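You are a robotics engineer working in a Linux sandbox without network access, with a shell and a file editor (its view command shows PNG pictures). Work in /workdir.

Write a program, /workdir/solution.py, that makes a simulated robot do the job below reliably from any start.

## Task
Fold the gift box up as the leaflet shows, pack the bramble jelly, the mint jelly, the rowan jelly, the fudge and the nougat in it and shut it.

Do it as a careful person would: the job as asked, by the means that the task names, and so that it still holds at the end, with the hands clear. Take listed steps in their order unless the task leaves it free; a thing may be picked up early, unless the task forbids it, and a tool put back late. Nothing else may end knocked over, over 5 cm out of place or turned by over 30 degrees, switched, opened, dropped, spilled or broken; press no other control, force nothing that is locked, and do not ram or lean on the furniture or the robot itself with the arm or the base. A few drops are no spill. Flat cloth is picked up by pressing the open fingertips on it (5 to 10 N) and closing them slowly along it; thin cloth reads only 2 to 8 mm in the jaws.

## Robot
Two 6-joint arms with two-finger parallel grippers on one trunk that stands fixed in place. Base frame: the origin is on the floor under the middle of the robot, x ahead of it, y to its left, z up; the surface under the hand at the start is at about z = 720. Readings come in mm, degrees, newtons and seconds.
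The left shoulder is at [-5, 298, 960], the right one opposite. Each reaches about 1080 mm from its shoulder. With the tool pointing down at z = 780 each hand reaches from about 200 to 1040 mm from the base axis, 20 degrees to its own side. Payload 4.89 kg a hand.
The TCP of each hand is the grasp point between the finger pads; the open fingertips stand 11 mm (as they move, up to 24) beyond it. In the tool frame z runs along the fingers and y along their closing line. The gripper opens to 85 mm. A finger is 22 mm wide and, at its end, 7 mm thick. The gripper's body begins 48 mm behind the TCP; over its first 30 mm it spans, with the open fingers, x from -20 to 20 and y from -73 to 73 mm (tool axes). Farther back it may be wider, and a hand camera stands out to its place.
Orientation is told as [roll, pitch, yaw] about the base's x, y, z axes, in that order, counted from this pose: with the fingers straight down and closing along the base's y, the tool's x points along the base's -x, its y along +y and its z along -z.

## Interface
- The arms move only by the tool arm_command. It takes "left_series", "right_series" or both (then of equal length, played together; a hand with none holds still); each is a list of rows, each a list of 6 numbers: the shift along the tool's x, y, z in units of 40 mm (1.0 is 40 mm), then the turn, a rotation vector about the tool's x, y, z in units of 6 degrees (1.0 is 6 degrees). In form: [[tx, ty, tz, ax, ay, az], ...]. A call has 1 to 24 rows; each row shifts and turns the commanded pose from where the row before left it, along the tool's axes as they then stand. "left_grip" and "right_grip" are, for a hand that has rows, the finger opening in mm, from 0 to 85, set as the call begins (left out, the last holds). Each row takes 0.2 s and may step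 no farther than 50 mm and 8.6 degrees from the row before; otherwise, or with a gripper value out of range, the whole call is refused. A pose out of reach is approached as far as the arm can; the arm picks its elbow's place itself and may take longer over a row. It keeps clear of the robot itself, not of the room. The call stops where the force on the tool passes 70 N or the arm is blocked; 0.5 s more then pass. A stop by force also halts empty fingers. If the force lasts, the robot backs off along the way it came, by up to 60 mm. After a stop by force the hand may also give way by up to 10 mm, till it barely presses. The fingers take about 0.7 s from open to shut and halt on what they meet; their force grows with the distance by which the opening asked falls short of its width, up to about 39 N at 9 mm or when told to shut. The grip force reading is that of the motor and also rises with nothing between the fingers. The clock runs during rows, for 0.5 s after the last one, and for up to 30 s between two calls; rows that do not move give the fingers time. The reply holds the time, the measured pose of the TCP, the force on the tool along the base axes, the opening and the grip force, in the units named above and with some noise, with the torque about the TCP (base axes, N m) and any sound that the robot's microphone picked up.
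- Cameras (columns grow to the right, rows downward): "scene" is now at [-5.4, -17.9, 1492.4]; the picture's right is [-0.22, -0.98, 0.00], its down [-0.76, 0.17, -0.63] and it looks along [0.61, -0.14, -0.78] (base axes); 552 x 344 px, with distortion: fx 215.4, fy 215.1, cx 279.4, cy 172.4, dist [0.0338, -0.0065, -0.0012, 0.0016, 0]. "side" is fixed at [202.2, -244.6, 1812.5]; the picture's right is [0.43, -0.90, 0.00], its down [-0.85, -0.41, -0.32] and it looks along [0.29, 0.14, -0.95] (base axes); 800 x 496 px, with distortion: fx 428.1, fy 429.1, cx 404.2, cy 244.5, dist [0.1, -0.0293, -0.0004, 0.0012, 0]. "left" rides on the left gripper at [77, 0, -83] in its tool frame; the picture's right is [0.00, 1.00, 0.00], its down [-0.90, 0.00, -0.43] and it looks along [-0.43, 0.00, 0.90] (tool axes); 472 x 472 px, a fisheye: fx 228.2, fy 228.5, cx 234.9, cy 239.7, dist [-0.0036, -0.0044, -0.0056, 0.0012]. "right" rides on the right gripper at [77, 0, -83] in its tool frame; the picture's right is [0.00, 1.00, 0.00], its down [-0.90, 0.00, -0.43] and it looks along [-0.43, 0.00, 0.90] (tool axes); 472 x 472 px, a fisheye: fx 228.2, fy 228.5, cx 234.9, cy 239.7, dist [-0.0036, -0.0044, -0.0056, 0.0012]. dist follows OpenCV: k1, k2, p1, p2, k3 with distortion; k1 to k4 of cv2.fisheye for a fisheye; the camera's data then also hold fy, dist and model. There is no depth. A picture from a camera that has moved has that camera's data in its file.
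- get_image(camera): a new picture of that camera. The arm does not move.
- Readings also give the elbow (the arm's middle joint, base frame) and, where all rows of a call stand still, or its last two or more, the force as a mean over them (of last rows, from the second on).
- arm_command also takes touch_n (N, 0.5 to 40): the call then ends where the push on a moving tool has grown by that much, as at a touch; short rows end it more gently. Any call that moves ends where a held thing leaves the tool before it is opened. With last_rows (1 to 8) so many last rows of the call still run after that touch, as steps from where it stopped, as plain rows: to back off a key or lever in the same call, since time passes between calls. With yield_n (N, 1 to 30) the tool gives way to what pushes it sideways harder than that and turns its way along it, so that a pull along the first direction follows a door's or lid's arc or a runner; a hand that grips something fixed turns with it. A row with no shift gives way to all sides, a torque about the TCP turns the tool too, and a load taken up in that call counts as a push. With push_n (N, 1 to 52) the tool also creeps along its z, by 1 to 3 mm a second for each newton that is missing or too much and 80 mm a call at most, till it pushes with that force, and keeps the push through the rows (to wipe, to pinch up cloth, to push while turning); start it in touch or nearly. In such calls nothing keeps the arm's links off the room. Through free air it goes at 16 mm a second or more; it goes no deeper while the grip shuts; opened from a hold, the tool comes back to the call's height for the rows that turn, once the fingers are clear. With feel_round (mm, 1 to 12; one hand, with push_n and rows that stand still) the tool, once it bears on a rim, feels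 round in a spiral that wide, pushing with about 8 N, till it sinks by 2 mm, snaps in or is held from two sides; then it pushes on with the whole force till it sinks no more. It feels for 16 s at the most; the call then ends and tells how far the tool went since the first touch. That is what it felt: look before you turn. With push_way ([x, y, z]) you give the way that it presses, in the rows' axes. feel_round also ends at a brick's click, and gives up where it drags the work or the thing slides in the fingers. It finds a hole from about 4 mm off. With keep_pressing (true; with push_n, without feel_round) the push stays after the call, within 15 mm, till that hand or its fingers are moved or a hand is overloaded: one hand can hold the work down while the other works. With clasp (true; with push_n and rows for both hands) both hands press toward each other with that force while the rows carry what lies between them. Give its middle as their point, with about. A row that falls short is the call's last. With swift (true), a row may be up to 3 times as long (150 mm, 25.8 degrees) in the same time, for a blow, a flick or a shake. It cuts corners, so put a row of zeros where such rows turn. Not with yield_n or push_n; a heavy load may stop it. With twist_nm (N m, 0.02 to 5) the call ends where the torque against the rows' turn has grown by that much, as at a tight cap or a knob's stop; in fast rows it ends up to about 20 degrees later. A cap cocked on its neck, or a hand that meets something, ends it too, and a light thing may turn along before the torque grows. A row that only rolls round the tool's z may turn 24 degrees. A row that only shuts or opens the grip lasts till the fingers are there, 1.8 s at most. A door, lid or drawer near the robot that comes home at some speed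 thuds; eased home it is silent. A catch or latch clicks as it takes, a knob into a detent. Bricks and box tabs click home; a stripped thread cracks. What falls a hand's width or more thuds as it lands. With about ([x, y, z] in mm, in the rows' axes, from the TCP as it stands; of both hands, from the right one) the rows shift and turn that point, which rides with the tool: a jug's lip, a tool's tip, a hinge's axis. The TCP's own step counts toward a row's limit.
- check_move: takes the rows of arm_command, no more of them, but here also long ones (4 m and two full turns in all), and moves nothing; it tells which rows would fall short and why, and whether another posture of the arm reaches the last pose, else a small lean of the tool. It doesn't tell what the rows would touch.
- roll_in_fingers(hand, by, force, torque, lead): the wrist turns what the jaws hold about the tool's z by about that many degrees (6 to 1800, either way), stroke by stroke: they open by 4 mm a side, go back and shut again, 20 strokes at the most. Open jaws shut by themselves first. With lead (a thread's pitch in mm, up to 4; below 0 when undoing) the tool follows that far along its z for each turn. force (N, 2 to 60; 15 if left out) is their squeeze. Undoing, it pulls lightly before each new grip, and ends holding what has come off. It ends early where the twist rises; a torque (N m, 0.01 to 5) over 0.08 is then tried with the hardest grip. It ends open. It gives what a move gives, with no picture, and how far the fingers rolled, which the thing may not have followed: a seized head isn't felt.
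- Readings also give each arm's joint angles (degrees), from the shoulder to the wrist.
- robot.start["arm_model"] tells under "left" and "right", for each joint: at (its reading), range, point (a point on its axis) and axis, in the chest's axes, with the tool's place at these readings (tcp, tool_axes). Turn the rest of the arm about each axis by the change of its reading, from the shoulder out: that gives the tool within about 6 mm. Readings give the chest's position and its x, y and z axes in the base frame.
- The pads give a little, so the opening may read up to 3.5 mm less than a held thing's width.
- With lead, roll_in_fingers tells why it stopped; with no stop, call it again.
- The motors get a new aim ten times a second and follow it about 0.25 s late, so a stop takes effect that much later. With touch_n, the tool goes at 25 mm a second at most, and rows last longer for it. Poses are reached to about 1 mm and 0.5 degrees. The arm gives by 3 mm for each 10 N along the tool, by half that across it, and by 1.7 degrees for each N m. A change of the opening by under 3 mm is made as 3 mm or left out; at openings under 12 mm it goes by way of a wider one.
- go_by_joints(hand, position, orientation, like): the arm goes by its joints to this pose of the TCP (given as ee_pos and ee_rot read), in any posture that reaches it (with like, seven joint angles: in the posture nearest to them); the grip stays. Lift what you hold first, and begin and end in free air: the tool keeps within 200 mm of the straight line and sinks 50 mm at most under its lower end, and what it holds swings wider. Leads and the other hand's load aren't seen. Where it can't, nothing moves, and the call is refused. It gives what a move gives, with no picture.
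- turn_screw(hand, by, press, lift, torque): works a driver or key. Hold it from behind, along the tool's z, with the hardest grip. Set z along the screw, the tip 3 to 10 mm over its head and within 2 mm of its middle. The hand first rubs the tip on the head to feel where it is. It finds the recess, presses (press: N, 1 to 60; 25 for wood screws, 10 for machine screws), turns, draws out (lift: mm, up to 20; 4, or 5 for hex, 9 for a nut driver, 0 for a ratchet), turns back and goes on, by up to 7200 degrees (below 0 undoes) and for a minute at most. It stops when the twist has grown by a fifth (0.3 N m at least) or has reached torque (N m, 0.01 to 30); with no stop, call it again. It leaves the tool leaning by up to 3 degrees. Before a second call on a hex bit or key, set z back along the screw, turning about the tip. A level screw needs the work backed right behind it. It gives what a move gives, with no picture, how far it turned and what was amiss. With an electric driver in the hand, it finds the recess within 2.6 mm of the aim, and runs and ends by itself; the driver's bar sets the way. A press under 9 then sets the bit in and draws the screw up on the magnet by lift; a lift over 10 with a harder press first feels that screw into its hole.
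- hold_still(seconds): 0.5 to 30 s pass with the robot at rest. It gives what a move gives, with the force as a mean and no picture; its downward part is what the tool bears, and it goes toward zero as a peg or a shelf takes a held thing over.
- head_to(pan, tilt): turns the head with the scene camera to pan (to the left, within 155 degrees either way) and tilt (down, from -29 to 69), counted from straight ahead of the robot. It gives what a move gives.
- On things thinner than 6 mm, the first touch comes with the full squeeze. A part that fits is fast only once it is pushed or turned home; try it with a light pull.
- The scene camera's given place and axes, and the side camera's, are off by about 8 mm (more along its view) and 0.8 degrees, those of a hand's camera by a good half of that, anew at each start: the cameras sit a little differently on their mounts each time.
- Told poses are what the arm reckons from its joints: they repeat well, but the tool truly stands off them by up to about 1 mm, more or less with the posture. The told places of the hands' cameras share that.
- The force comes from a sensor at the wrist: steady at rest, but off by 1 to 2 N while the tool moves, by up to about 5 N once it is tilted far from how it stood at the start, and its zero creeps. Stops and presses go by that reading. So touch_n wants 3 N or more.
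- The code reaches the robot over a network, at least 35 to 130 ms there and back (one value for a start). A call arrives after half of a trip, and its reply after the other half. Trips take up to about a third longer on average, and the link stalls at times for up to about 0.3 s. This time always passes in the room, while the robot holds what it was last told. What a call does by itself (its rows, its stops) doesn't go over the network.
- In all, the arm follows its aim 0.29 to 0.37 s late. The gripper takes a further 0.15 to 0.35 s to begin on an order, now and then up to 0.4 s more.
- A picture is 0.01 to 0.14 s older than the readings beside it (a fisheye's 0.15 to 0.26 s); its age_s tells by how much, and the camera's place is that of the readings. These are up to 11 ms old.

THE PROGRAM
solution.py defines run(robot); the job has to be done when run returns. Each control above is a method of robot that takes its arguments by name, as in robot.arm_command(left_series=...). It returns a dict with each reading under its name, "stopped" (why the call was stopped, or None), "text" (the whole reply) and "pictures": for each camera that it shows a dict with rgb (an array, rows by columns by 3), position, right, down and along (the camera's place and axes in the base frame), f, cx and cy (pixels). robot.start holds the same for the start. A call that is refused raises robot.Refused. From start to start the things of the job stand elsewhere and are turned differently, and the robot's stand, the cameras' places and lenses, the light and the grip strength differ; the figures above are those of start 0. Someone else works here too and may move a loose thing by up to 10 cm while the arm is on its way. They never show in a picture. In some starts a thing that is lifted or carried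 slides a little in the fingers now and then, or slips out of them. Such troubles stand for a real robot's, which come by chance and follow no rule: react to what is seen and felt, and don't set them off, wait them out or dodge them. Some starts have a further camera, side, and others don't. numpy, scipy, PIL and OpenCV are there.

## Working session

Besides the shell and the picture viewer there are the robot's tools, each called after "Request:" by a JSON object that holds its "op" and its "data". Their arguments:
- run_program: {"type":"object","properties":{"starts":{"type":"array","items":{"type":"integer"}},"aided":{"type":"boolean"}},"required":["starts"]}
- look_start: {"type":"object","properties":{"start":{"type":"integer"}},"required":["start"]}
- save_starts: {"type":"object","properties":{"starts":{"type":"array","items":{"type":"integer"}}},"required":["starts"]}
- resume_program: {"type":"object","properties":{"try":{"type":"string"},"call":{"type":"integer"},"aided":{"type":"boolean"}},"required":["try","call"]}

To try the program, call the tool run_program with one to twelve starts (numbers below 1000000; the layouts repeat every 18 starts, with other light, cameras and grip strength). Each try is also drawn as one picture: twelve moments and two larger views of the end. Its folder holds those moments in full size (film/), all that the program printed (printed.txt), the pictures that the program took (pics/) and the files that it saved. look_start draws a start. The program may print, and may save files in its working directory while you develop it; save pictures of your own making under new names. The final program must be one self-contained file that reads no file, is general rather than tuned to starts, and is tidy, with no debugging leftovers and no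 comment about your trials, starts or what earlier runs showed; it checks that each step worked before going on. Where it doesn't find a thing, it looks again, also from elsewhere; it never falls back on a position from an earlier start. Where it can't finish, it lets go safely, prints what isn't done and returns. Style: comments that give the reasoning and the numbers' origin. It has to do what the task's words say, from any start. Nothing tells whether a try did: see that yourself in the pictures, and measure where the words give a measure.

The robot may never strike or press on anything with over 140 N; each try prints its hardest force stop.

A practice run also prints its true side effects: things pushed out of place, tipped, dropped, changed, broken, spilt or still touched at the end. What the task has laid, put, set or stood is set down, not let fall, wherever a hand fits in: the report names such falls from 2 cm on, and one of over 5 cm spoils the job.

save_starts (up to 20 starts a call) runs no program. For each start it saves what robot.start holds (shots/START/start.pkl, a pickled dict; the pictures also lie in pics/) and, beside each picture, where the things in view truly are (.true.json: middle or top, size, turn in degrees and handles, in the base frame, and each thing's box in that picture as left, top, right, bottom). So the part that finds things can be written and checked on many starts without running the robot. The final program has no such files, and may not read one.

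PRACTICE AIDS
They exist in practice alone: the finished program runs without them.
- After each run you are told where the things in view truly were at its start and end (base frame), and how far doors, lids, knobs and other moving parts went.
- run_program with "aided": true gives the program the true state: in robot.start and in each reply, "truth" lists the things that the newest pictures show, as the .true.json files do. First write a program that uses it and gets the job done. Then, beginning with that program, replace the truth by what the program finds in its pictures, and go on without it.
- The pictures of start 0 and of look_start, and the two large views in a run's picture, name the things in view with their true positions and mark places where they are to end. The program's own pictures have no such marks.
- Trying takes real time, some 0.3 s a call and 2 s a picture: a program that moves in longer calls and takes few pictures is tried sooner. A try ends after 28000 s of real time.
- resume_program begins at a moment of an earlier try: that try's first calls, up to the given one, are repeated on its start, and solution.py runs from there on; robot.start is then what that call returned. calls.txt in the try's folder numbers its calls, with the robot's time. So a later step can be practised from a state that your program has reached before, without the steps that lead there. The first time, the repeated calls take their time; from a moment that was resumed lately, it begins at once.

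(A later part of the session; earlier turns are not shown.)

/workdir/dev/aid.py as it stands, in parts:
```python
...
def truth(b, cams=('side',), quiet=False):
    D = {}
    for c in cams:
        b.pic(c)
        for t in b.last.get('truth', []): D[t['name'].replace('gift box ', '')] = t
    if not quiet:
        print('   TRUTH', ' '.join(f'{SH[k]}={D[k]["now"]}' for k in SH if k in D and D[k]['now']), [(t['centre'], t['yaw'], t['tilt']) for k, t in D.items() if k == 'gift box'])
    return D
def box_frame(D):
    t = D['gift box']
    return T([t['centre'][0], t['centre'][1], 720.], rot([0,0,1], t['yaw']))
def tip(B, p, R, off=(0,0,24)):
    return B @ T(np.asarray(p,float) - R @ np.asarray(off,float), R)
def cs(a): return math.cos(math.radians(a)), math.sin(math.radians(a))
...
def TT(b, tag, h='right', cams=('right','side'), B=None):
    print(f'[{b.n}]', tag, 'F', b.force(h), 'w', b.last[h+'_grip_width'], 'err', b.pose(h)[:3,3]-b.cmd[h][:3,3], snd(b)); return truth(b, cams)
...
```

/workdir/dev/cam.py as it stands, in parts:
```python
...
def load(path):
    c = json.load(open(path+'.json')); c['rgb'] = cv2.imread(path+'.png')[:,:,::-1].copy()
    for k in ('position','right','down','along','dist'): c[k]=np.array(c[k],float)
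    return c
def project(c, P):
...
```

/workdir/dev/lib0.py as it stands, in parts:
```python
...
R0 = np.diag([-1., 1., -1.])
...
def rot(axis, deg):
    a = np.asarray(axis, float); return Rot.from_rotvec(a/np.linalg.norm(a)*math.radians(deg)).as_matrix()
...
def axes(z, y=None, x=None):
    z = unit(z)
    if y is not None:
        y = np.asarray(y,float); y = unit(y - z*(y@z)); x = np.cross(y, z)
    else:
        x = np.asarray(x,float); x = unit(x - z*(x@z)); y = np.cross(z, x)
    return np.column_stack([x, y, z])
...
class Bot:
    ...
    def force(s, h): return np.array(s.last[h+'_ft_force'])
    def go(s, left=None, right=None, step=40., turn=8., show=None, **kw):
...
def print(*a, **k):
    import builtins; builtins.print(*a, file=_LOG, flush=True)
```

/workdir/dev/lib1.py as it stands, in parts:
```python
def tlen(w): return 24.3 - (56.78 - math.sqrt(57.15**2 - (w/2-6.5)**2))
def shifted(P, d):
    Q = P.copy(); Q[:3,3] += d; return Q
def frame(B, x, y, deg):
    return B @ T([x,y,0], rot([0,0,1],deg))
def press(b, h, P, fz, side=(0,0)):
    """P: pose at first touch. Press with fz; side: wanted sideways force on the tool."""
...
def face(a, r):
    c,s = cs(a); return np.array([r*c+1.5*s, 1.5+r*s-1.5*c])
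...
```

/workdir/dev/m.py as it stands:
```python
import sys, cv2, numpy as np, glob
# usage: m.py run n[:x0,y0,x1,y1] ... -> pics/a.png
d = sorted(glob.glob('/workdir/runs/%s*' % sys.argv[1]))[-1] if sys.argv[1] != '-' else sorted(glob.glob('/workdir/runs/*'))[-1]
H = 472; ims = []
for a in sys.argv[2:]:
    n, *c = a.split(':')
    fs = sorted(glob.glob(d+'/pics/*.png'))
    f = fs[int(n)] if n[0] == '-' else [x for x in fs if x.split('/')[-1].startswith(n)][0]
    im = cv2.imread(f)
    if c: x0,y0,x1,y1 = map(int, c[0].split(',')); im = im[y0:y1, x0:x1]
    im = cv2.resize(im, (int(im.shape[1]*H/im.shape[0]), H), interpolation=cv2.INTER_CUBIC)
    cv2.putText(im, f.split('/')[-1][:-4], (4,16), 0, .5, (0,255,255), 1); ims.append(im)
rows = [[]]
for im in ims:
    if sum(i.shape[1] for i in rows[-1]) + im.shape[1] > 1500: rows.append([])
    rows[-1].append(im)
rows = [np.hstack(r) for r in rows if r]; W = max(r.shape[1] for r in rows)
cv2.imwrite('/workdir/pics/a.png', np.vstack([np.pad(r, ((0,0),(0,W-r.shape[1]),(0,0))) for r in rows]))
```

Request:
{"op": "resume_program", "data": {"try": "026_start13", "call": 275, "aided": true}}

```text
start 13: the program ran to its end; ended at 523 s after 65 calls; force stops 1, the hardest at 75 N; side effects: gift box lid is still touched; picture: runs/029_start13/film.png
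truly, at the start (base frame, mm): gift box middle [712.0, -84.0, 721.0], turned -2.0 degrees; bramble jelly middle [566.0, -392.0, 741.0], turned 47.0 degrees; gift box inside top [712.0, -83.0, 723.0], turned -2.0 degrees; mint jelly middle [852.0, -454.0, 741.0], turned -39.0 degrees; rowan jelly middle [759.0, -348.0, 741.0], turned 115.0 degrees; fudge middle [606.0, 310.0, 732.0], turned -125.0 degrees; nougat middle [900.0, 342.0, 732.0], turned 74.0 degrees; gift box left lid wing middle [608.0, 142.0, 721.0], turned to 0.0 degrees (shut 90.0, open 0.0); gift box left back ear middle [594.0, 31.0, 721.0], turned to 0.0 degrees (shut 90.0, open 0.0); gift box lid middle [720.0, 135.0, 721.0], turned to 0.0 degrees (shut 90.0, open 0.0); gift box back wall middle [716.0, 28.0, 721.0], turned to -0.0 degrees (shut 90.0, open 0.0); gift box left side middle [590.0, -80.0, 721.0], turned to 0.0 degrees (shut 90.0, open 0.0); gift box left front ear middle [586.0, -193.0, 721.0], turned to -0.0 degrees (shut 90.0, open 0.0); gift box inner wall middle [706.0, -254.0, 721.0], turned to -0.0 degrees (shut 90.0, open 0.0); gift box lid flap middle [723.0, 237.0, 721.0], turned to 0.0 degrees (shut 90.0, open 0.0); gift box wall top middle [707.0, -226.0, 721.0], turned to -0.0 degrees (shut 90.0, open 0.0)
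truly, at the end (base frame, mm): gift box middle [717.0, -98.0, 722.0], turned -2.0 degrees; bramble jelly middle [566.0, -392.0, 741.0], turned 47.0 degrees; mint jelly middle [852.0, -454.0, 741.0], turned -39.0 degrees; rowan jelly middle [694.0, -328.0, 741.0], turned 108.0 degrees; nougat middle [900.0, 342.0, 732.0], turned 74.0 degrees; gift box lid flap middle [716.0, -150.0, 847.0], turned to 92.0 degrees (shut 90.0, open 0.0); gift box wall top middle [715.0, -182.0, 772.0], turned to 94.9 degrees (shut 90.0, open 0.0); gift box lid middle [718.0, -72.0, 819.0], turned to 62.5 degrees (shut 90.0, open 0.0); gift box front wall middle [714.0, -185.0, 747.0], turned to 89.5 degrees (shut 90.0, open 0.0); gift box inner wall middle [715.0, -178.0, 747.0], turned to 84.3 degrees (shut 90.0, open 0.0); gift box left lid wing middle [625.0, -83.0, 804.0], turned to 87.7 degrees (shut 90.0, open 0.0); gift box left side middle [621.0, -95.0, 747.0], turned to 89.7 degrees (shut 90.0, open 0.0); gift box right side middle [814.0, -101.0, 747.0], turned to 89.7 degrees (shut 90.0, open 0.0); gift box back wall middle [720.0, -8.0, 747.0], turned to 82.8 degrees (shut 90.0, open 0.0); leaflet middle [1112.0, -165.0, 853.0], turned -89.0 degrees
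truly, parts that move: gift box left lid wing turns from 90 (shut) to 0 (open) degrees: 0 at the start, 0 to 87.8 on the way, 87.7 at the end; gift box left back ear turns from 90 (shut) to 0 (open) degrees: 0 at the start, 0 to 84.8 on the way, 84.8 at the end; gift box lid turns from 90 (shut) to 0 (open) degrees: 0 at the start, 0 to 74.6 on the way, 62.5 at the end; gift box back wall turns from 90 (shut) to 0 (open) degrees: -0 at the start, -0 to 82.8 on the way, 82.8 at the end; gift box left side turns from 90 (shut) to 0 (open) degrees: 0 at the start, 0 to 89.7 on the way, 89.7 at the end; gift box left front ear turns from 90 (shut) to 0 (open) degrees: -0 at the start, -0 to 89.6 on the way, 89.6 at the end; gift box inner wall turns from 90 (shut) to 0 (open) degrees: -0 at the start, -0 to 92.1 on the way, 84.3 at the end; gift box lid flap turns from 90 (shut) to 0 (open) degrees: 0 at the start, 0 to 99.9 on the way, 92 at the end
```

```bash
cd /workdir; d=$(ls -d runs/* | tail -1); echo $d; sed -E 's/(LFE|RFE|LS|RS|FW|WT|IW)=[0-9.]* //g' $d/log.txt; tail -1 $d/calls.txt; python3 dev/m.py - -3 -2 -1:200,150,560,400
```

```text
runs/029_start13
   TRUTH LBE=82.4 RBE=81.9 LW=85.8 RW=85.8 FL=92.1 [([716.0, -87.0, 722.0], -2.0, 0)]
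press right [-1.1  0.4 25.3]
table [-0.4 -0.2  3.4]
push [ 1.6 12.   2.4]
over [ 1.2 14.1  0.2]
both [-0.3  8.1  0.6]
[12] under F [-0.5  8.3  0.7] w 50.3 err [-0.8  3.6 -0.3] []
   TRUTH LID=3.4 LW=85.8 FL=99.9 [([716.0, -88.0, 721.0], -2.0, 0)]
[15] ramp F [-0.9  7.8  7.8] w 50.7 err [-0.   2.4  3.3] []
   TRUTH LID=4.0 RW=85.7 FL=92.1 [([716.0, -88.0, 721.0], -2.0, 0)]
[17] 40 F [-0.5  2.7  0.3] w 50.0 err [-0.3  0.9 -0.3] []
   TRUTH LID=15.3 RW=85.7 FL=92.1 [([716.0, -88.0, 721.0], -2.0, 0)]
[19] 100 F [-0.9  2.5  2.1] w 50.0 err [-0.   0.5  0.6] []
   TRUTH LID=19.1 LW=85.8 FL=92.1 [([716.0, -88.0, 721.0], -2.0, 0)]
[21] rest F [-0.8  1.2  1.6] w 50.0 err [-0.4  0.2  0.2] []
   TRUTH LBE=84.8 FL=92.1 [([716.0, -88.0, 721.0], -2.0, 0)]
   TRUTH LID=6.4 FL=92.1 [([716.0, -88.0, 721.0], -2.0, 0)]
press right [-1.1  0.7 15. ]
[31] 135 F [-0.6  2.1  1.8] w 0.0 err [-0.   0.2  1.3] []
   TRUTH LID=43.9 LW=85.8 RW=85.7 FL=92.1 [([716.0, -88.0, 722.0], -2.0, 0)]
[36] 150 F [-1.   1.3  2. ] w 0.0 err [0.3 0.3 1.3] []
   TRUTH LID=57.7 LW=87.0 RW=87.0 FL=92.1 [([716.0, -94.0, 721.0], -2.0, 0)]
[39] 158 F [-0.4  0.8  2. ] w 0.0 err [0.5 0.2 0.9] []
   TRUTH LID=65.9 LW=87.2 RW=87.2 FL=92.1 [([716.0, -96.0, 721.0], -2.0, 0)]
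[42] 163 F [-0.4  1.1  2. ] w 0.0 err [-0.2  0.6  0.6] []
   TRUTH LID=71.3 LW=87.4 RW=87.4 FL=92.1 [([715.0, -96.0, 721.0], -2.0, 0)]
[45] 168 F [-2.9  4.7 12. ] w 0.0 err [0.2 1.5 6.1] []
   TRUTH LID=74.0 LW=87.4 RW=87.4 FL=92.1 [([716.0, -97.0, 721.0], -2.0, 0)]
[48] 173 F [-7.8 12.5 33.8] w 0.0 err [ 0.3  3.6 17.9] []
   TRUTH LID=74.1 LW=87.4 RW=87.4 FL=92.1 [([716.0, -97.0, 721.0], -2.0, 0)]
[51] 177 F [-12.6  17.3  50.4] w 0.0 err [ 0.6  4.3 27.6] []
   TRUTH LID=74.2 LW=87.6 RW=87.6 FL=92.2 [([716.0, -97.0, 721.0], -2.0, 0)]
[54] 180 F [-16.5  20.   65. ] w 0.0 err [ 0.6  4.5 35. ] []
   TRUTH LID=74.3 LW=87.8 RW=87.8 FL=92.3 [([716.0, -97.0, 721.0], -2.0, 0)]
STOPPED stopped in row 2 (left hand): the force on the tool passed its limit at 75 N (the readings are from after the stop); the commanded pose is now the measured one
[57] 183 F [-2.3  2.   6.2] w 0.0 err [0. 0. 0.] []
   TRUTH LID=74.4 LW=87.8 RW=87.8 FL=92.3 [([717.0, -98.0, 721.0], -2.0, 0)]
[60] off F [-0.2  0.9  0.1] w 0.0 err [ 0.7  0.  -2.1] []
   TRUTH LID=62.5 LW=87.7 RW=87.7 FL=92.0 [([717.0, -98.0, 722.0], -2.0, 0)]
340 523.3 s get_image
```

```bash
cd /workdir; sed -n '318,326p' runs/029_start13/calls.txt; cat > dev/e13.py <<'EOF'
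def lidpt(t1, tot, r): return 50.9*np.array(cs(t1)) + face(tot, r)
def run(robot):
    b = Bot(robot)
    B = box_frame(truth(b,('right','side'))); H = frame(B,0,86.7,90)
    g = lambda *p, **k: b.go(left=list(p), **k)
    def ramp(c, lean, up, w=50):
        co, si = cs(lean); R = axes([-si,0,-co], x=[-co,0,si])
        return tip(H,[c[0],0,c[1]],R,(11,0,tlen(w)-up))
    def at(t1,tot,r=135):
        return ramp(lidpt(t1,tot,r),np.interp(tot,[100,170],[40,15]),0,0)
    Rv = rot([0,0,1],90) @ rot([0,1,0],-35) @ R0
    f = lambda y: tip(B,[0,y,66],Rv,(-11,0,24))
    b.go(right=f(-100)); b.go(right=f(-73), step=3); TT(b,'guide')
    g(at(90,170), step=3, touch_n=8); TT(b,170,'left',('right','side'))
    b.go(right=f(-110))
    B = box_frame(truth(b,('right','side'))); H = frame(B,0,86.7,90)
    for a in (174,178,181,184):
        g(at(90,a), step=3, touch_n=15); TT(b,a,'left',('right','side'))
    b.r.hold_still(seconds=10)
    g(shifted(b.cmd['left'],[0,0,120]), step=5); TT(b,'off','left',('left','right','side'))
    b.r.hold_still(seconds=20); TT(b,'later','left',('left','right','side'))
EOF
cat dev/lib0.py dev/aid.py dev/lib1.py dev/e13.py > solution.py
```

```text
318 503.3 s arm_command
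319 503.4 s get_image
320 503.5 s get_image
321 504.9 s arm_command
322 505.0 s get_image
323 505.1 s get_image
324 506.5 s arm_command
325 506.6 s get_image
326 506.7 s get_image
```

Request:
{"op": "resume_program", "data": {"try": "029_start13", "call": 320, "aided": true}}

```text
start 13: the program ran to its end; ended at 556 s after 33 calls; force stops 0; side effects: none; picture: runs/030_start13/film.png
truly, at the start (base frame, mm): gift box middle [712.0, -84.0, 721.0], turned -2.0 degrees; bramble jelly middle [566.0, -392.0, 741.0], turned 47.0 degrees; gift box inside top [712.0, -83.0, 723.0], turned -2.0 degrees; mint jelly middle [852.0, -454.0, 741.0], turned -39.0 degrees; rowan jelly middle [759.0, -348.0, 741.0], turned 115.0 degrees; fudge middle [606.0, 310.0, 732.0], turned -125.0 degrees; nougat middle [900.0, 342.0, 732.0], turned 74.0 degrees; gift box left lid wing middle [608.0, 142.0, 721.0], turned to 0.0 degrees (shut 90.0, open 0.0); gift box left back ear middle [594.0, 31.0, 721.0], turned to 0.0 degrees (shut 90.0, open 0.0); gift box lid middle [720.0, 135.0, 721.0], turned to 0.0 degrees (shut 90.0, open 0.0); gift box back wall middle [716.0, 28.0, 721.0], turned to -0.0 degrees (shut 90.0, open 0.0); gift box left side middle [590.0, -80.0, 721.0], turned to 0.0 degrees (shut 90.0, open 0.0); gift box left front ear middle [586.0, -193.0, 721.0], turned to -0.0 degrees (shut 90.0, open 0.0); gift box inner wall middle [706.0, -254.0, 721.0], turned to -0.0 degrees (shut 90.0, open 0.0); gift box lid flap middle [723.0, 237.0, 721.0], turned to 0.0 degrees (shut 90.0, open 0.0); gift box wall top middle [707.0, -226.0, 721.0], turned to -0.0 degrees (shut 90.0, open 0.0)
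truly, at the end (base frame, mm): gift box middle [716.0, -96.0, 722.0], turned -2.0 degrees; bramble jelly middle [566.0, -392.0, 741.0], turned 47.0 degrees; mint jelly middle [852.0, -454.0, 741.0], turned -39.0 degrees; rowan jelly middle [694.0, -328.0, 741.0], turned 108.0 degrees; nougat middle [900.0, 342.0, 732.0], turned 74.0 degrees; gift box wall top middle [713.0, -179.0, 773.0], turned to 87.1 degrees (shut 90.0, open 0.0); gift box lid flap middle [713.0, -170.0, 772.0], turned to 91.4 degrees (shut 90.0, open 0.0); gift box front wall middle [712.0, -182.0, 747.0], turned to 89.4 degrees (shut 90.0, open 0.0); gift box inner wall middle [713.0, -175.0, 748.0], turned to 92.1 degrees (shut 90.0, open 0.0); gift box lid middle [716.0, -87.0, 783.0], turned to 85.8 degrees (shut 90.0, open 0.0); gift box left lid wing middle [623.0, -90.0, 764.0], turned to 87.8 degrees (shut 90.0, open 0.0); gift box right lid wing middle [808.0, -96.0, 764.0], turned to 87.8 degrees (shut 90.0, open 0.0); gift box left side middle [619.0, -92.0, 747.0], turned to 89.5 degrees (shut 90.0, open 0.0); gift box right side middle [812.0, -99.0, 747.0], turned to 89.5 degrees (shut 90.0, open 0.0); gift box back wall middle [719.0, -8.0, 747.0], turned to 86.9 degrees (shut 90.0, open 0.0); leaflet middle [1112.0, -165.0, 853.0], turned -89.0 degrees
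truly, parts that move: gift box left lid wing turns from 90 (shut) to 0 (open) degrees: 0 at the start, 0 to 88 on the way, 87.8 at the end; gift box left back ear turns from 90 (shut) to 0 (open) degrees: 0 at the start, 0 to 84.8 on the way, 84.8 at the end; gift box lid turns from 90 (shut) to 0 (open) degrees: 0 at the start, 0 to 91.9 on the way, 85.8 at the end; gift box back wall turns from 90 (shut) to 0 (open) degrees: -0 at the start, -0 to 86.9 on the way, 86.9 at the end; gift box left side turns from 90 (shut) to 0 (open) degrees: 0 at the start, 0 to 89.5 on the way, 89.5 at the end; gift box left front ear turns from 90 (shut) to 0 (open) degrees: -0 at the start, -0 to 89.6 on the way, 89.6 at the end; gift box inner wall turns from 90 (shut) to 0 (open) degrees: -0 at the start, -0 to 92.1 on the way, 92.1 at the end; gift box lid flap turns from 90 (shut) to 0 (open) degrees: 0 at the start, 0 to 102.2 on the way, 91.4 at the end
```

```bash
cd /workdir; d=$(ls -d runs/* | tail -1); echo $d; sed -E 's/(LFE|RFE|LS|RS|FW|WT|IW)=[0-9.]* //g' $d/log.txt; tail -1 $d/calls.txt; python3 dev/m.py - -3 -2 -1:200,150,560,400
```

```text
runs/030_start13
   TRUTH LID=71.3 LW=87.4 RW=87.4 FL=92.1 [([715.0, -96.0, 721.0], -2.0, 0)]
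[4] guide F [ 0.  -1.4 -0.4] w 0.0 err [ 0.1 -0.8 -0.2] []
   TRUTH LID=71.2 LW=87.4 RW=87.4 FL=102.2 [([716.0, -96.0, 721.0], -2.0, 0)]
[7] 170 F [0.  1.6 3.2] w 0.0 err [0.8 0.1 1.3] []
   TRUTH LID=80.0 LW=87.6 RW=87.6 FL=101.3 [([716.0, -95.0, 721.0], -2.0, 0)]
   TRUTH LID=80.5 LW=87.6 RW=87.6 FL=96.2 [([716.0, -96.0, 721.0], -2.0, 0)]
[13] 174 F [-0.6  1.   1.4] w 0.0 err [0.5 0.2 0.5] []
   TRUTH LID=85.2 LW=87.7 RW=87.7 FL=94.1 [([716.0, -96.0, 721.0], -2.0, 0)]
[16] 178 F [-0.4  0.3  2.7] w 0.0 err [0.6 0.5 1.3] []
   TRUTH LID=89.6 LW=87.8 RW=87.8 FL=92.0 [([716.0, -96.0, 721.0], -2.0, 0)]
[19] 181 F [-1.6  0.5  7.7] w 0.0 err [0.6 0.7 3.4] []
   TRUTH LID=91.9 LW=88.0 RW=88.0 FL=92.0 [([716.0, -96.0, 721.0], -2.0, 0)]
[22] 184 F [-4.6  1.9 19.7] w 0.0 err [ 0.6  0.4 10.2] []
   TRUTH LID=91.9 LW=88.0 RW=88.0 FL=92.0 [([716.0, -96.0, 721.0], -2.0, 0)]
[25] off F [0.  0.3 0.7] w 0.0 err [ 0.5 -0.1 -0.9] []
   TRUTH LID=85.8 LW=87.8 RW=87.8 FL=91.4 [([716.0, -96.0, 722.0], -2.0, 0)]
[28] later F [0.  0.3 0.7] w 0.0 err [ 0.5 -0.1 -0.9] []
   TRUTH LID=85.8 LW=87.8 RW=87.8 FL=91.4 [([716.0, -96.0, 722.0], -2.0, 0)]
353 555.9 s get_image
```

View /workdir/pics/a.png

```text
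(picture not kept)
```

```bash
cd /workdir
cat > dev/e14.py <<'EOF'
def run(robot):
    b = Bot(robot)
    B = box_frame(truth(b,('right','side')))
    g = lambda *p, **k: b.go(left=list(p), **k)
    b.go(right=tip(B,[0,-220,120],R0))
    Rv = rot([0,0,1],90) @ rot([0,1,0],10) @ R0
    at = lambda y,z: tip(B,[0,y,z],Rv,(-11,0,24.3))
    g(at(-60,100)); b.last.update(b.r.hold_still(seconds=1)); f0=b.force('left')
    for y,z in ((-60,70),(-60,66),(-60,62),(-60,58),(-60,54),(-60,50),(-64,46),(-64,53),(-64,56),(-64,59),(-64,62),(-64,66),(-64,72),(-64,80)):
        g(at(y,z), step=3); b.last.update(b.r.hold_still(seconds=1)); print(y,z, b.force('left')-f0); truth(b,('scene','side','right'))
EOF
cat dev/lib0.py dev/aid.py dev/lib1.py dev/e14.py > solution.py
```

```text
(no output)
```

Request:
{"op": "resume_program", "data": {"try": "030_start13", "call": 353, "aided": true}}

```text
start 13: the program ran to its end; ended at 608 s after 75 calls; force stops 0; side effects: none; picture: runs/031_start13/film.png
truly, at the start (base frame, mm): gift box middle [712.0, -84.0, 721.0], turned -2.0 degrees; bramble jelly middle [566.0, -392.0, 741.0], turned 47.0 degrees; gift box inside top [712.0, -83.0, 723.0], turned -2.0 degrees; mint jelly middle [852.0, -454.0, 741.0], turned -39.0 degrees; rowan jelly middle [759.0, -348.0, 741.0], turned 115.0 degrees; fudge middle [606.0, 310.0, 732.0], turned -125.0 degrees; nougat middle [900.0, 342.0, 732.0], turned 74.0 degrees; gift box left lid wing middle [608.0, 142.0, 721.0], turned to 0.0 degrees (shut 90.0, open 0.0); gift box left back ear middle [594.0, 31.0, 721.0], turned to 0.0 degrees (shut 90.0, open 0.0); gift box lid middle [720.0, 135.0, 721.0], turned to 0.0 degrees (shut 90.0, open 0.0); gift box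 back wall middle [716.0, 28.0, 721.0], turned to -0.0 degrees (shut 90.0, open 0.0); gift box left side middle [590.0, -80.0, 721.0], turned to 0.0 degrees (shut 90.0, open 0.0); gift box left front ear middle [586.0, -193.0, 721.0], turned to -0.0 degrees (shut 90.0, open 0.0); gift box inner wall middle [706.0, -254.0, 721.0], turned to -0.0 degrees (shut 90.0, open 0.0); gift box lid flap middle [723.0, 237.0, 721.0], turned to 0.0 degrees (shut 90.0, open 0.0); gift box wall top middle [707.0, -226.0, 721.0], turned to -0.0 degrees (shut 90.0, open 0.0)
truly, at the end (base frame, mm): bramble jelly middle [566.0, -392.0, 741.0], turned 47.0 degrees; mint jelly middle [852.0, -454.0, 741.0], turned -39.0 degrees; rowan jelly middle [694.0, -328.0, 741.0], turned 108.0 degrees; fudge middle [606.0, 310.0, 732.0], turned -125.0 degrees; nougat middle [900.0, 342.0, 732.0], turned 74.0 degrees; gift box wall top middle [713.0, -181.0, 773.0], turned to 87.1 degrees (shut 90.0, open 0.0); gift box lid flap middle [713.0, -172.0, 749.0], turned to 91.4 degrees (shut 90.0, open 0.0); gift box inner wall middle [713.0, -177.0, 748.0], turned to 92.1 degrees (shut 90.0, open 0.0); gift box front wall middle [713.0, -185.0, 747.0], turned to 89.4 degrees (shut 90.0, open 0.0); gift box lid middle [716.0, -91.0, 771.0], turned to 92.7 degrees (shut 90.0, open 0.0); gift box left lid wing middle [623.0, -91.0, 751.0], turned to 87.9 degrees (shut 90.0, open 0.0); gift box right side middle [812.0, -101.0, 747.0], turned to 89.5 degrees (shut 90.0, open 0.0); gift box left side middle [619.0, -95.0, 747.0], turned to 89.5 degrees (shut 90.0, open 0.0); gift box back wall middle [719.0, -10.0, 747.0], turned to 88.1 degrees (shut 90.0, open 0.0); gift box left back ear middle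 [650.0, -12.0, 747.0], turned to 89.5 degrees (shut 90.0, open 0.0); leaflet middle [1112.0, -165.0, 853.0], turned -89.0 degrees
truly, parts that move: gift box left lid wing turns from 90 (shut) to 0 (open) degrees: 0 at the start, 0 to 88 on the way, 87.9 at the end; gift box left back ear turns from 90 (shut) to 0 (open) degrees: 0 at the start, 0 to 89.8 on the way, 89.5 at the end; gift box lid turns from 90 (shut) to 0 (open) degrees: 0 at the start, 0 to 93.4 on the way, 92.7 at the end; gift box back wall turns from 90 (shut) to 0 (open) degrees: -0 at the start, -0 to 88.3 on the way, 88.1 at the end; gift box left side turns from 90 (shut) to 0 (open) degrees: 0 at the start, 0 to 89.5 on the way, 89.5 at the end; gift box left front ear turns from 90 (shut) to 0 (open) degrees: -0 at the start, -0 to -0 on the way, -0 at the end; gift box inner wall turns from 90 (shut) to 0 (open) degrees: -0 at the start, -0 to 92.1 on the way, 92.1 at the end; gift box lid flap turns from 90 (shut) to 0 (open) degrees: 0 at the start, 0 to 102.2 on the way, 91.4 at the end
```

```bash
cd /workdir; d=$(ls -d runs/* | tail -1); echo $d; sed -E 's/(LFE|RFE|LS|RS|FW|WT|IW)=[0-9.]* //g' $d/log.txt; tail -1 $d/calls.txt
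```

```text
runs/031_start13
   TRUTH LID=85.8 LW=87.8 RW=87.8 FL=91.4 [([716.0, -96.0, 722.0], -2.0, 0)]
-60 70 [-0.3 -0.3  0.4]
   TRUTH LBE=89.4 BW=87.0 LID=86.9 LW=87.8 RW=87.8 FL=91.4 [([716.0, -96.0, 721.0], -2.0, 0)]
-60 66 [ 0.  -0.3  0.2]
   TRUTH LBE=89.5 BW=87.8 LID=87.7 LW=87.8 FL=91.4 [([716.0, -96.0, 721.0], -2.0, 0)]
-60 62 [-0.1 -0.4  0.5]
   TRUTH LBE=89.5 BW=87.8 LID=89.2 LW=87.9 FL=91.4 [([716.0, -96.0, 721.0], -2.0, 0)]
-60 58 [-0.4 -0.3  0.6]
   TRUTH LBE=89.5 BW=87.8 LID=90.8 LW=87.9 FL=91.4 [([716.0, -96.0, 721.0], -2.0, 0)]
-60 54 [-0.3  0.   0.5]
   TRUTH LBE=89.5 BW=87.8 LID=92.4 LW=87.9 FL=91.4 [([716.0, -96.0, 721.0], -2.0, 0)]
-60 50 [-0.4 -0.1  3.1]
   TRUTH LBE=89.5 BW=87.9 LID=93.3 LW=87.9 FL=91.4 []
-64 46 [-3.   1.8  9.1]
   TRUTH LBE=89.8 BW=88.3 LID=93.4 LW=87.9 FL=91.4 []
-64 53 [-0.4  0.1 -0.2]
   TRUTH LBE=89.5 BW=88.1 LID=92.7 LW=87.9 FL=91.4 []
-64 56 [-0.7  0.1 -0.4]
   TRUTH LBE=89.5 BW=88.1 LID=92.7 LW=87.9 FL=91.4 []
-64 59 [-0.4 -0.4 -0.8]
   TRUTH LBE=89.5 BW=88.1 LID=92.7 LW=87.9 FL=91.4 []
-64 62 [ 0.1 -0.4 -0.8]
   TRUTH LBE=89.5 BW=88.1 LID=92.7 LW=87.9 FL=91.4 []
-64 66 [-0.8 -0.6 -0.7]
   TRUTH LBE=89.5 BW=88.1 LID=92.7 LW=87.9 FL=91.4 []
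-64 72 [-0.2 -0.6 -0.6]
   TRUTH LBE=89.5 BW=88.1 LID=92.7 LW=87.9 FL=91.4 []
-64 80 [-0.4  0.  -0.8]
   TRUTH LBE=89.5 BW=88.1 LID=92.7 LW=87.9 FL=91.4 []
428 608.0 s get_image
```

```bash
cd /workdir
cat > dev/layouts.py <<'EOF'
import json, glob, numpy as np, cv2, sys
sys.path.insert(0,'/workdir/dev'); from cam import *
def things(s):
    D={}
    for f in sorted(glob.glob(f'/workdir/shots/{s}/pics/*.true.json')):
        d=json.load(open(f))
        for t in (d if isinstance(d,list) else d['things']): D[t['name']]=t
    return D
def rect(c, x0,x1,y0,y1, z=720, s=2.0):
    X,Y=np.meshgrid(np.arange(x1,x0,-s),np.arange(y1,y0,-s),indexing='ij')
    uv=project(c,np.stack([X,Y,np.full_like(X,z)],-1)).astype(np.float32)
    return cv2.remap(c['rgb'],uv[...,0],uv[...,1],cv2.INTER_LINEAR)
if __name__=='__main__':
    ims=[]
    for s in range(18):
        D=things(s); b=D['gift box']
        print(s,'box',b['centre'][:2],b['yaw'],'|',' '.join(f"{k[:3]}({t['centre'][0]:.0f},{t['centre'][1]:.0f})"+(f"y{t['yaw']:.0f}" if k=='leaflet' else '') for k,t in D.items() if not k.startswith('gift') and 'centre' in t), 'side' if glob.glob(f'/workdir/shots/{s}/pics/000_side.png') else '')
        c=load(f'/workdir/shots/{s}/pics/000_scene'); im=rect(c,380,1280,-800,800,s=3.3)[:,:,::-1].copy()
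        cv2.putText(im,str(s),(4,18),0,.6,(0,255,255),2)
        for x in range(400,1300,200): cv2.line(im,(0,int((1280-x)/3.3)),(8,int((1280-x)/3.3)),(255,255,255))
        ims.append(im)
    cv2.imwrite('/workdir/pics/a.png',np.vstack([np.hstack(ims[i:i+3]) for i in range(0,18,3)]))
EOF
python3 dev/layouts.py
```

```text
0 box [659.0, -186.0] -24.0 | bra(562,-589) min(779,-501) row(479,-495) fud(589,305) nou(477,268) side
1 box [795.0, -130.0] -174.0 | bra(562,-370) min(577,-502) row(699,-539) fud(791,158) nou(629,179) side
2 box [683.0, 30.0] -25.0 | bra(578,-177) min(781,-275) row(686,-231) fud(645,425) nou(960,438) side
3 box [715.0, -112.0] 4.0 | bra(668,-356) min(856,-330) row(767,-396) fud(610,391) nou(587,277) side
4 box [756.0, 79.0] 28.0 | bra(683,-218) min(634,-147) row(956,-177) fud(807,467) nou(1008,534) side
5 box [651.0, -85.0] -16.0 | bra(534,-313) min(660,-321) row(729,-427) fud(750,505) nou(727,339) side
6 box [799.0, -60.0] -8.0 | bra(639,-256) min(701,-352) row(740,-453) fud(775,403) nou(899,429) side
7 box [748.0, -156.0] 24.0 | bra(621,-339) min(781,-437) row(851,-392) fud(779,364) nou(898,295) side
8 box [681.0, -118.0] 4.0 | bra(603,-516) min(887,-340) row(692,-398) fud(920,266) nou(756,344) side
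9 box [770.0, 81.0] 5.0 | bra(736,-249) min(776,-421) row(974,-219) fud(724,503) nou(847,489) side
10 box [667.0, -80.0] 27.0 | bra(592,-433) min(729,-502) row(513,-271) fud(655,289) nou(887,341) side
11 box [630.0, -29.0] 32.0 | bra(634,-435) min(882,-152) row(786,-329) fud(788,468) nou(582,486) lea(928,161)y-82 side
12 box [661.0, -46.0] 3.0 | bra(672,-350) min(580,-340) row(832,-399) fud(610,478) nou(743,338) side
13 box [712.0, -84.0] -2.0 | bra(566,-392) min(852,-454) row(759,-348) fud(606,310) nou(900,342) side
14 box [723.0, -99.0] 17.0 | bra(765,-501) min(804,-330) row(877,-355) fud(664,337) nou(984,331) side
15 box [742.0, -20.0] 16.0 | bra(941,-154) min(648,-323) row(728,-438) fud(994,289) nou(671,501) side
16 box [675.0, 70.0] -175.0 | bra(528,-218) min(620,-542) row(684,-491) fud(635,408) nou(532,277) side
17 box [714.0, -151.0] -12.0 | bra(889,-393) min(605,-444) row(723,-415) fud(658,392) nou(901,219) side
```

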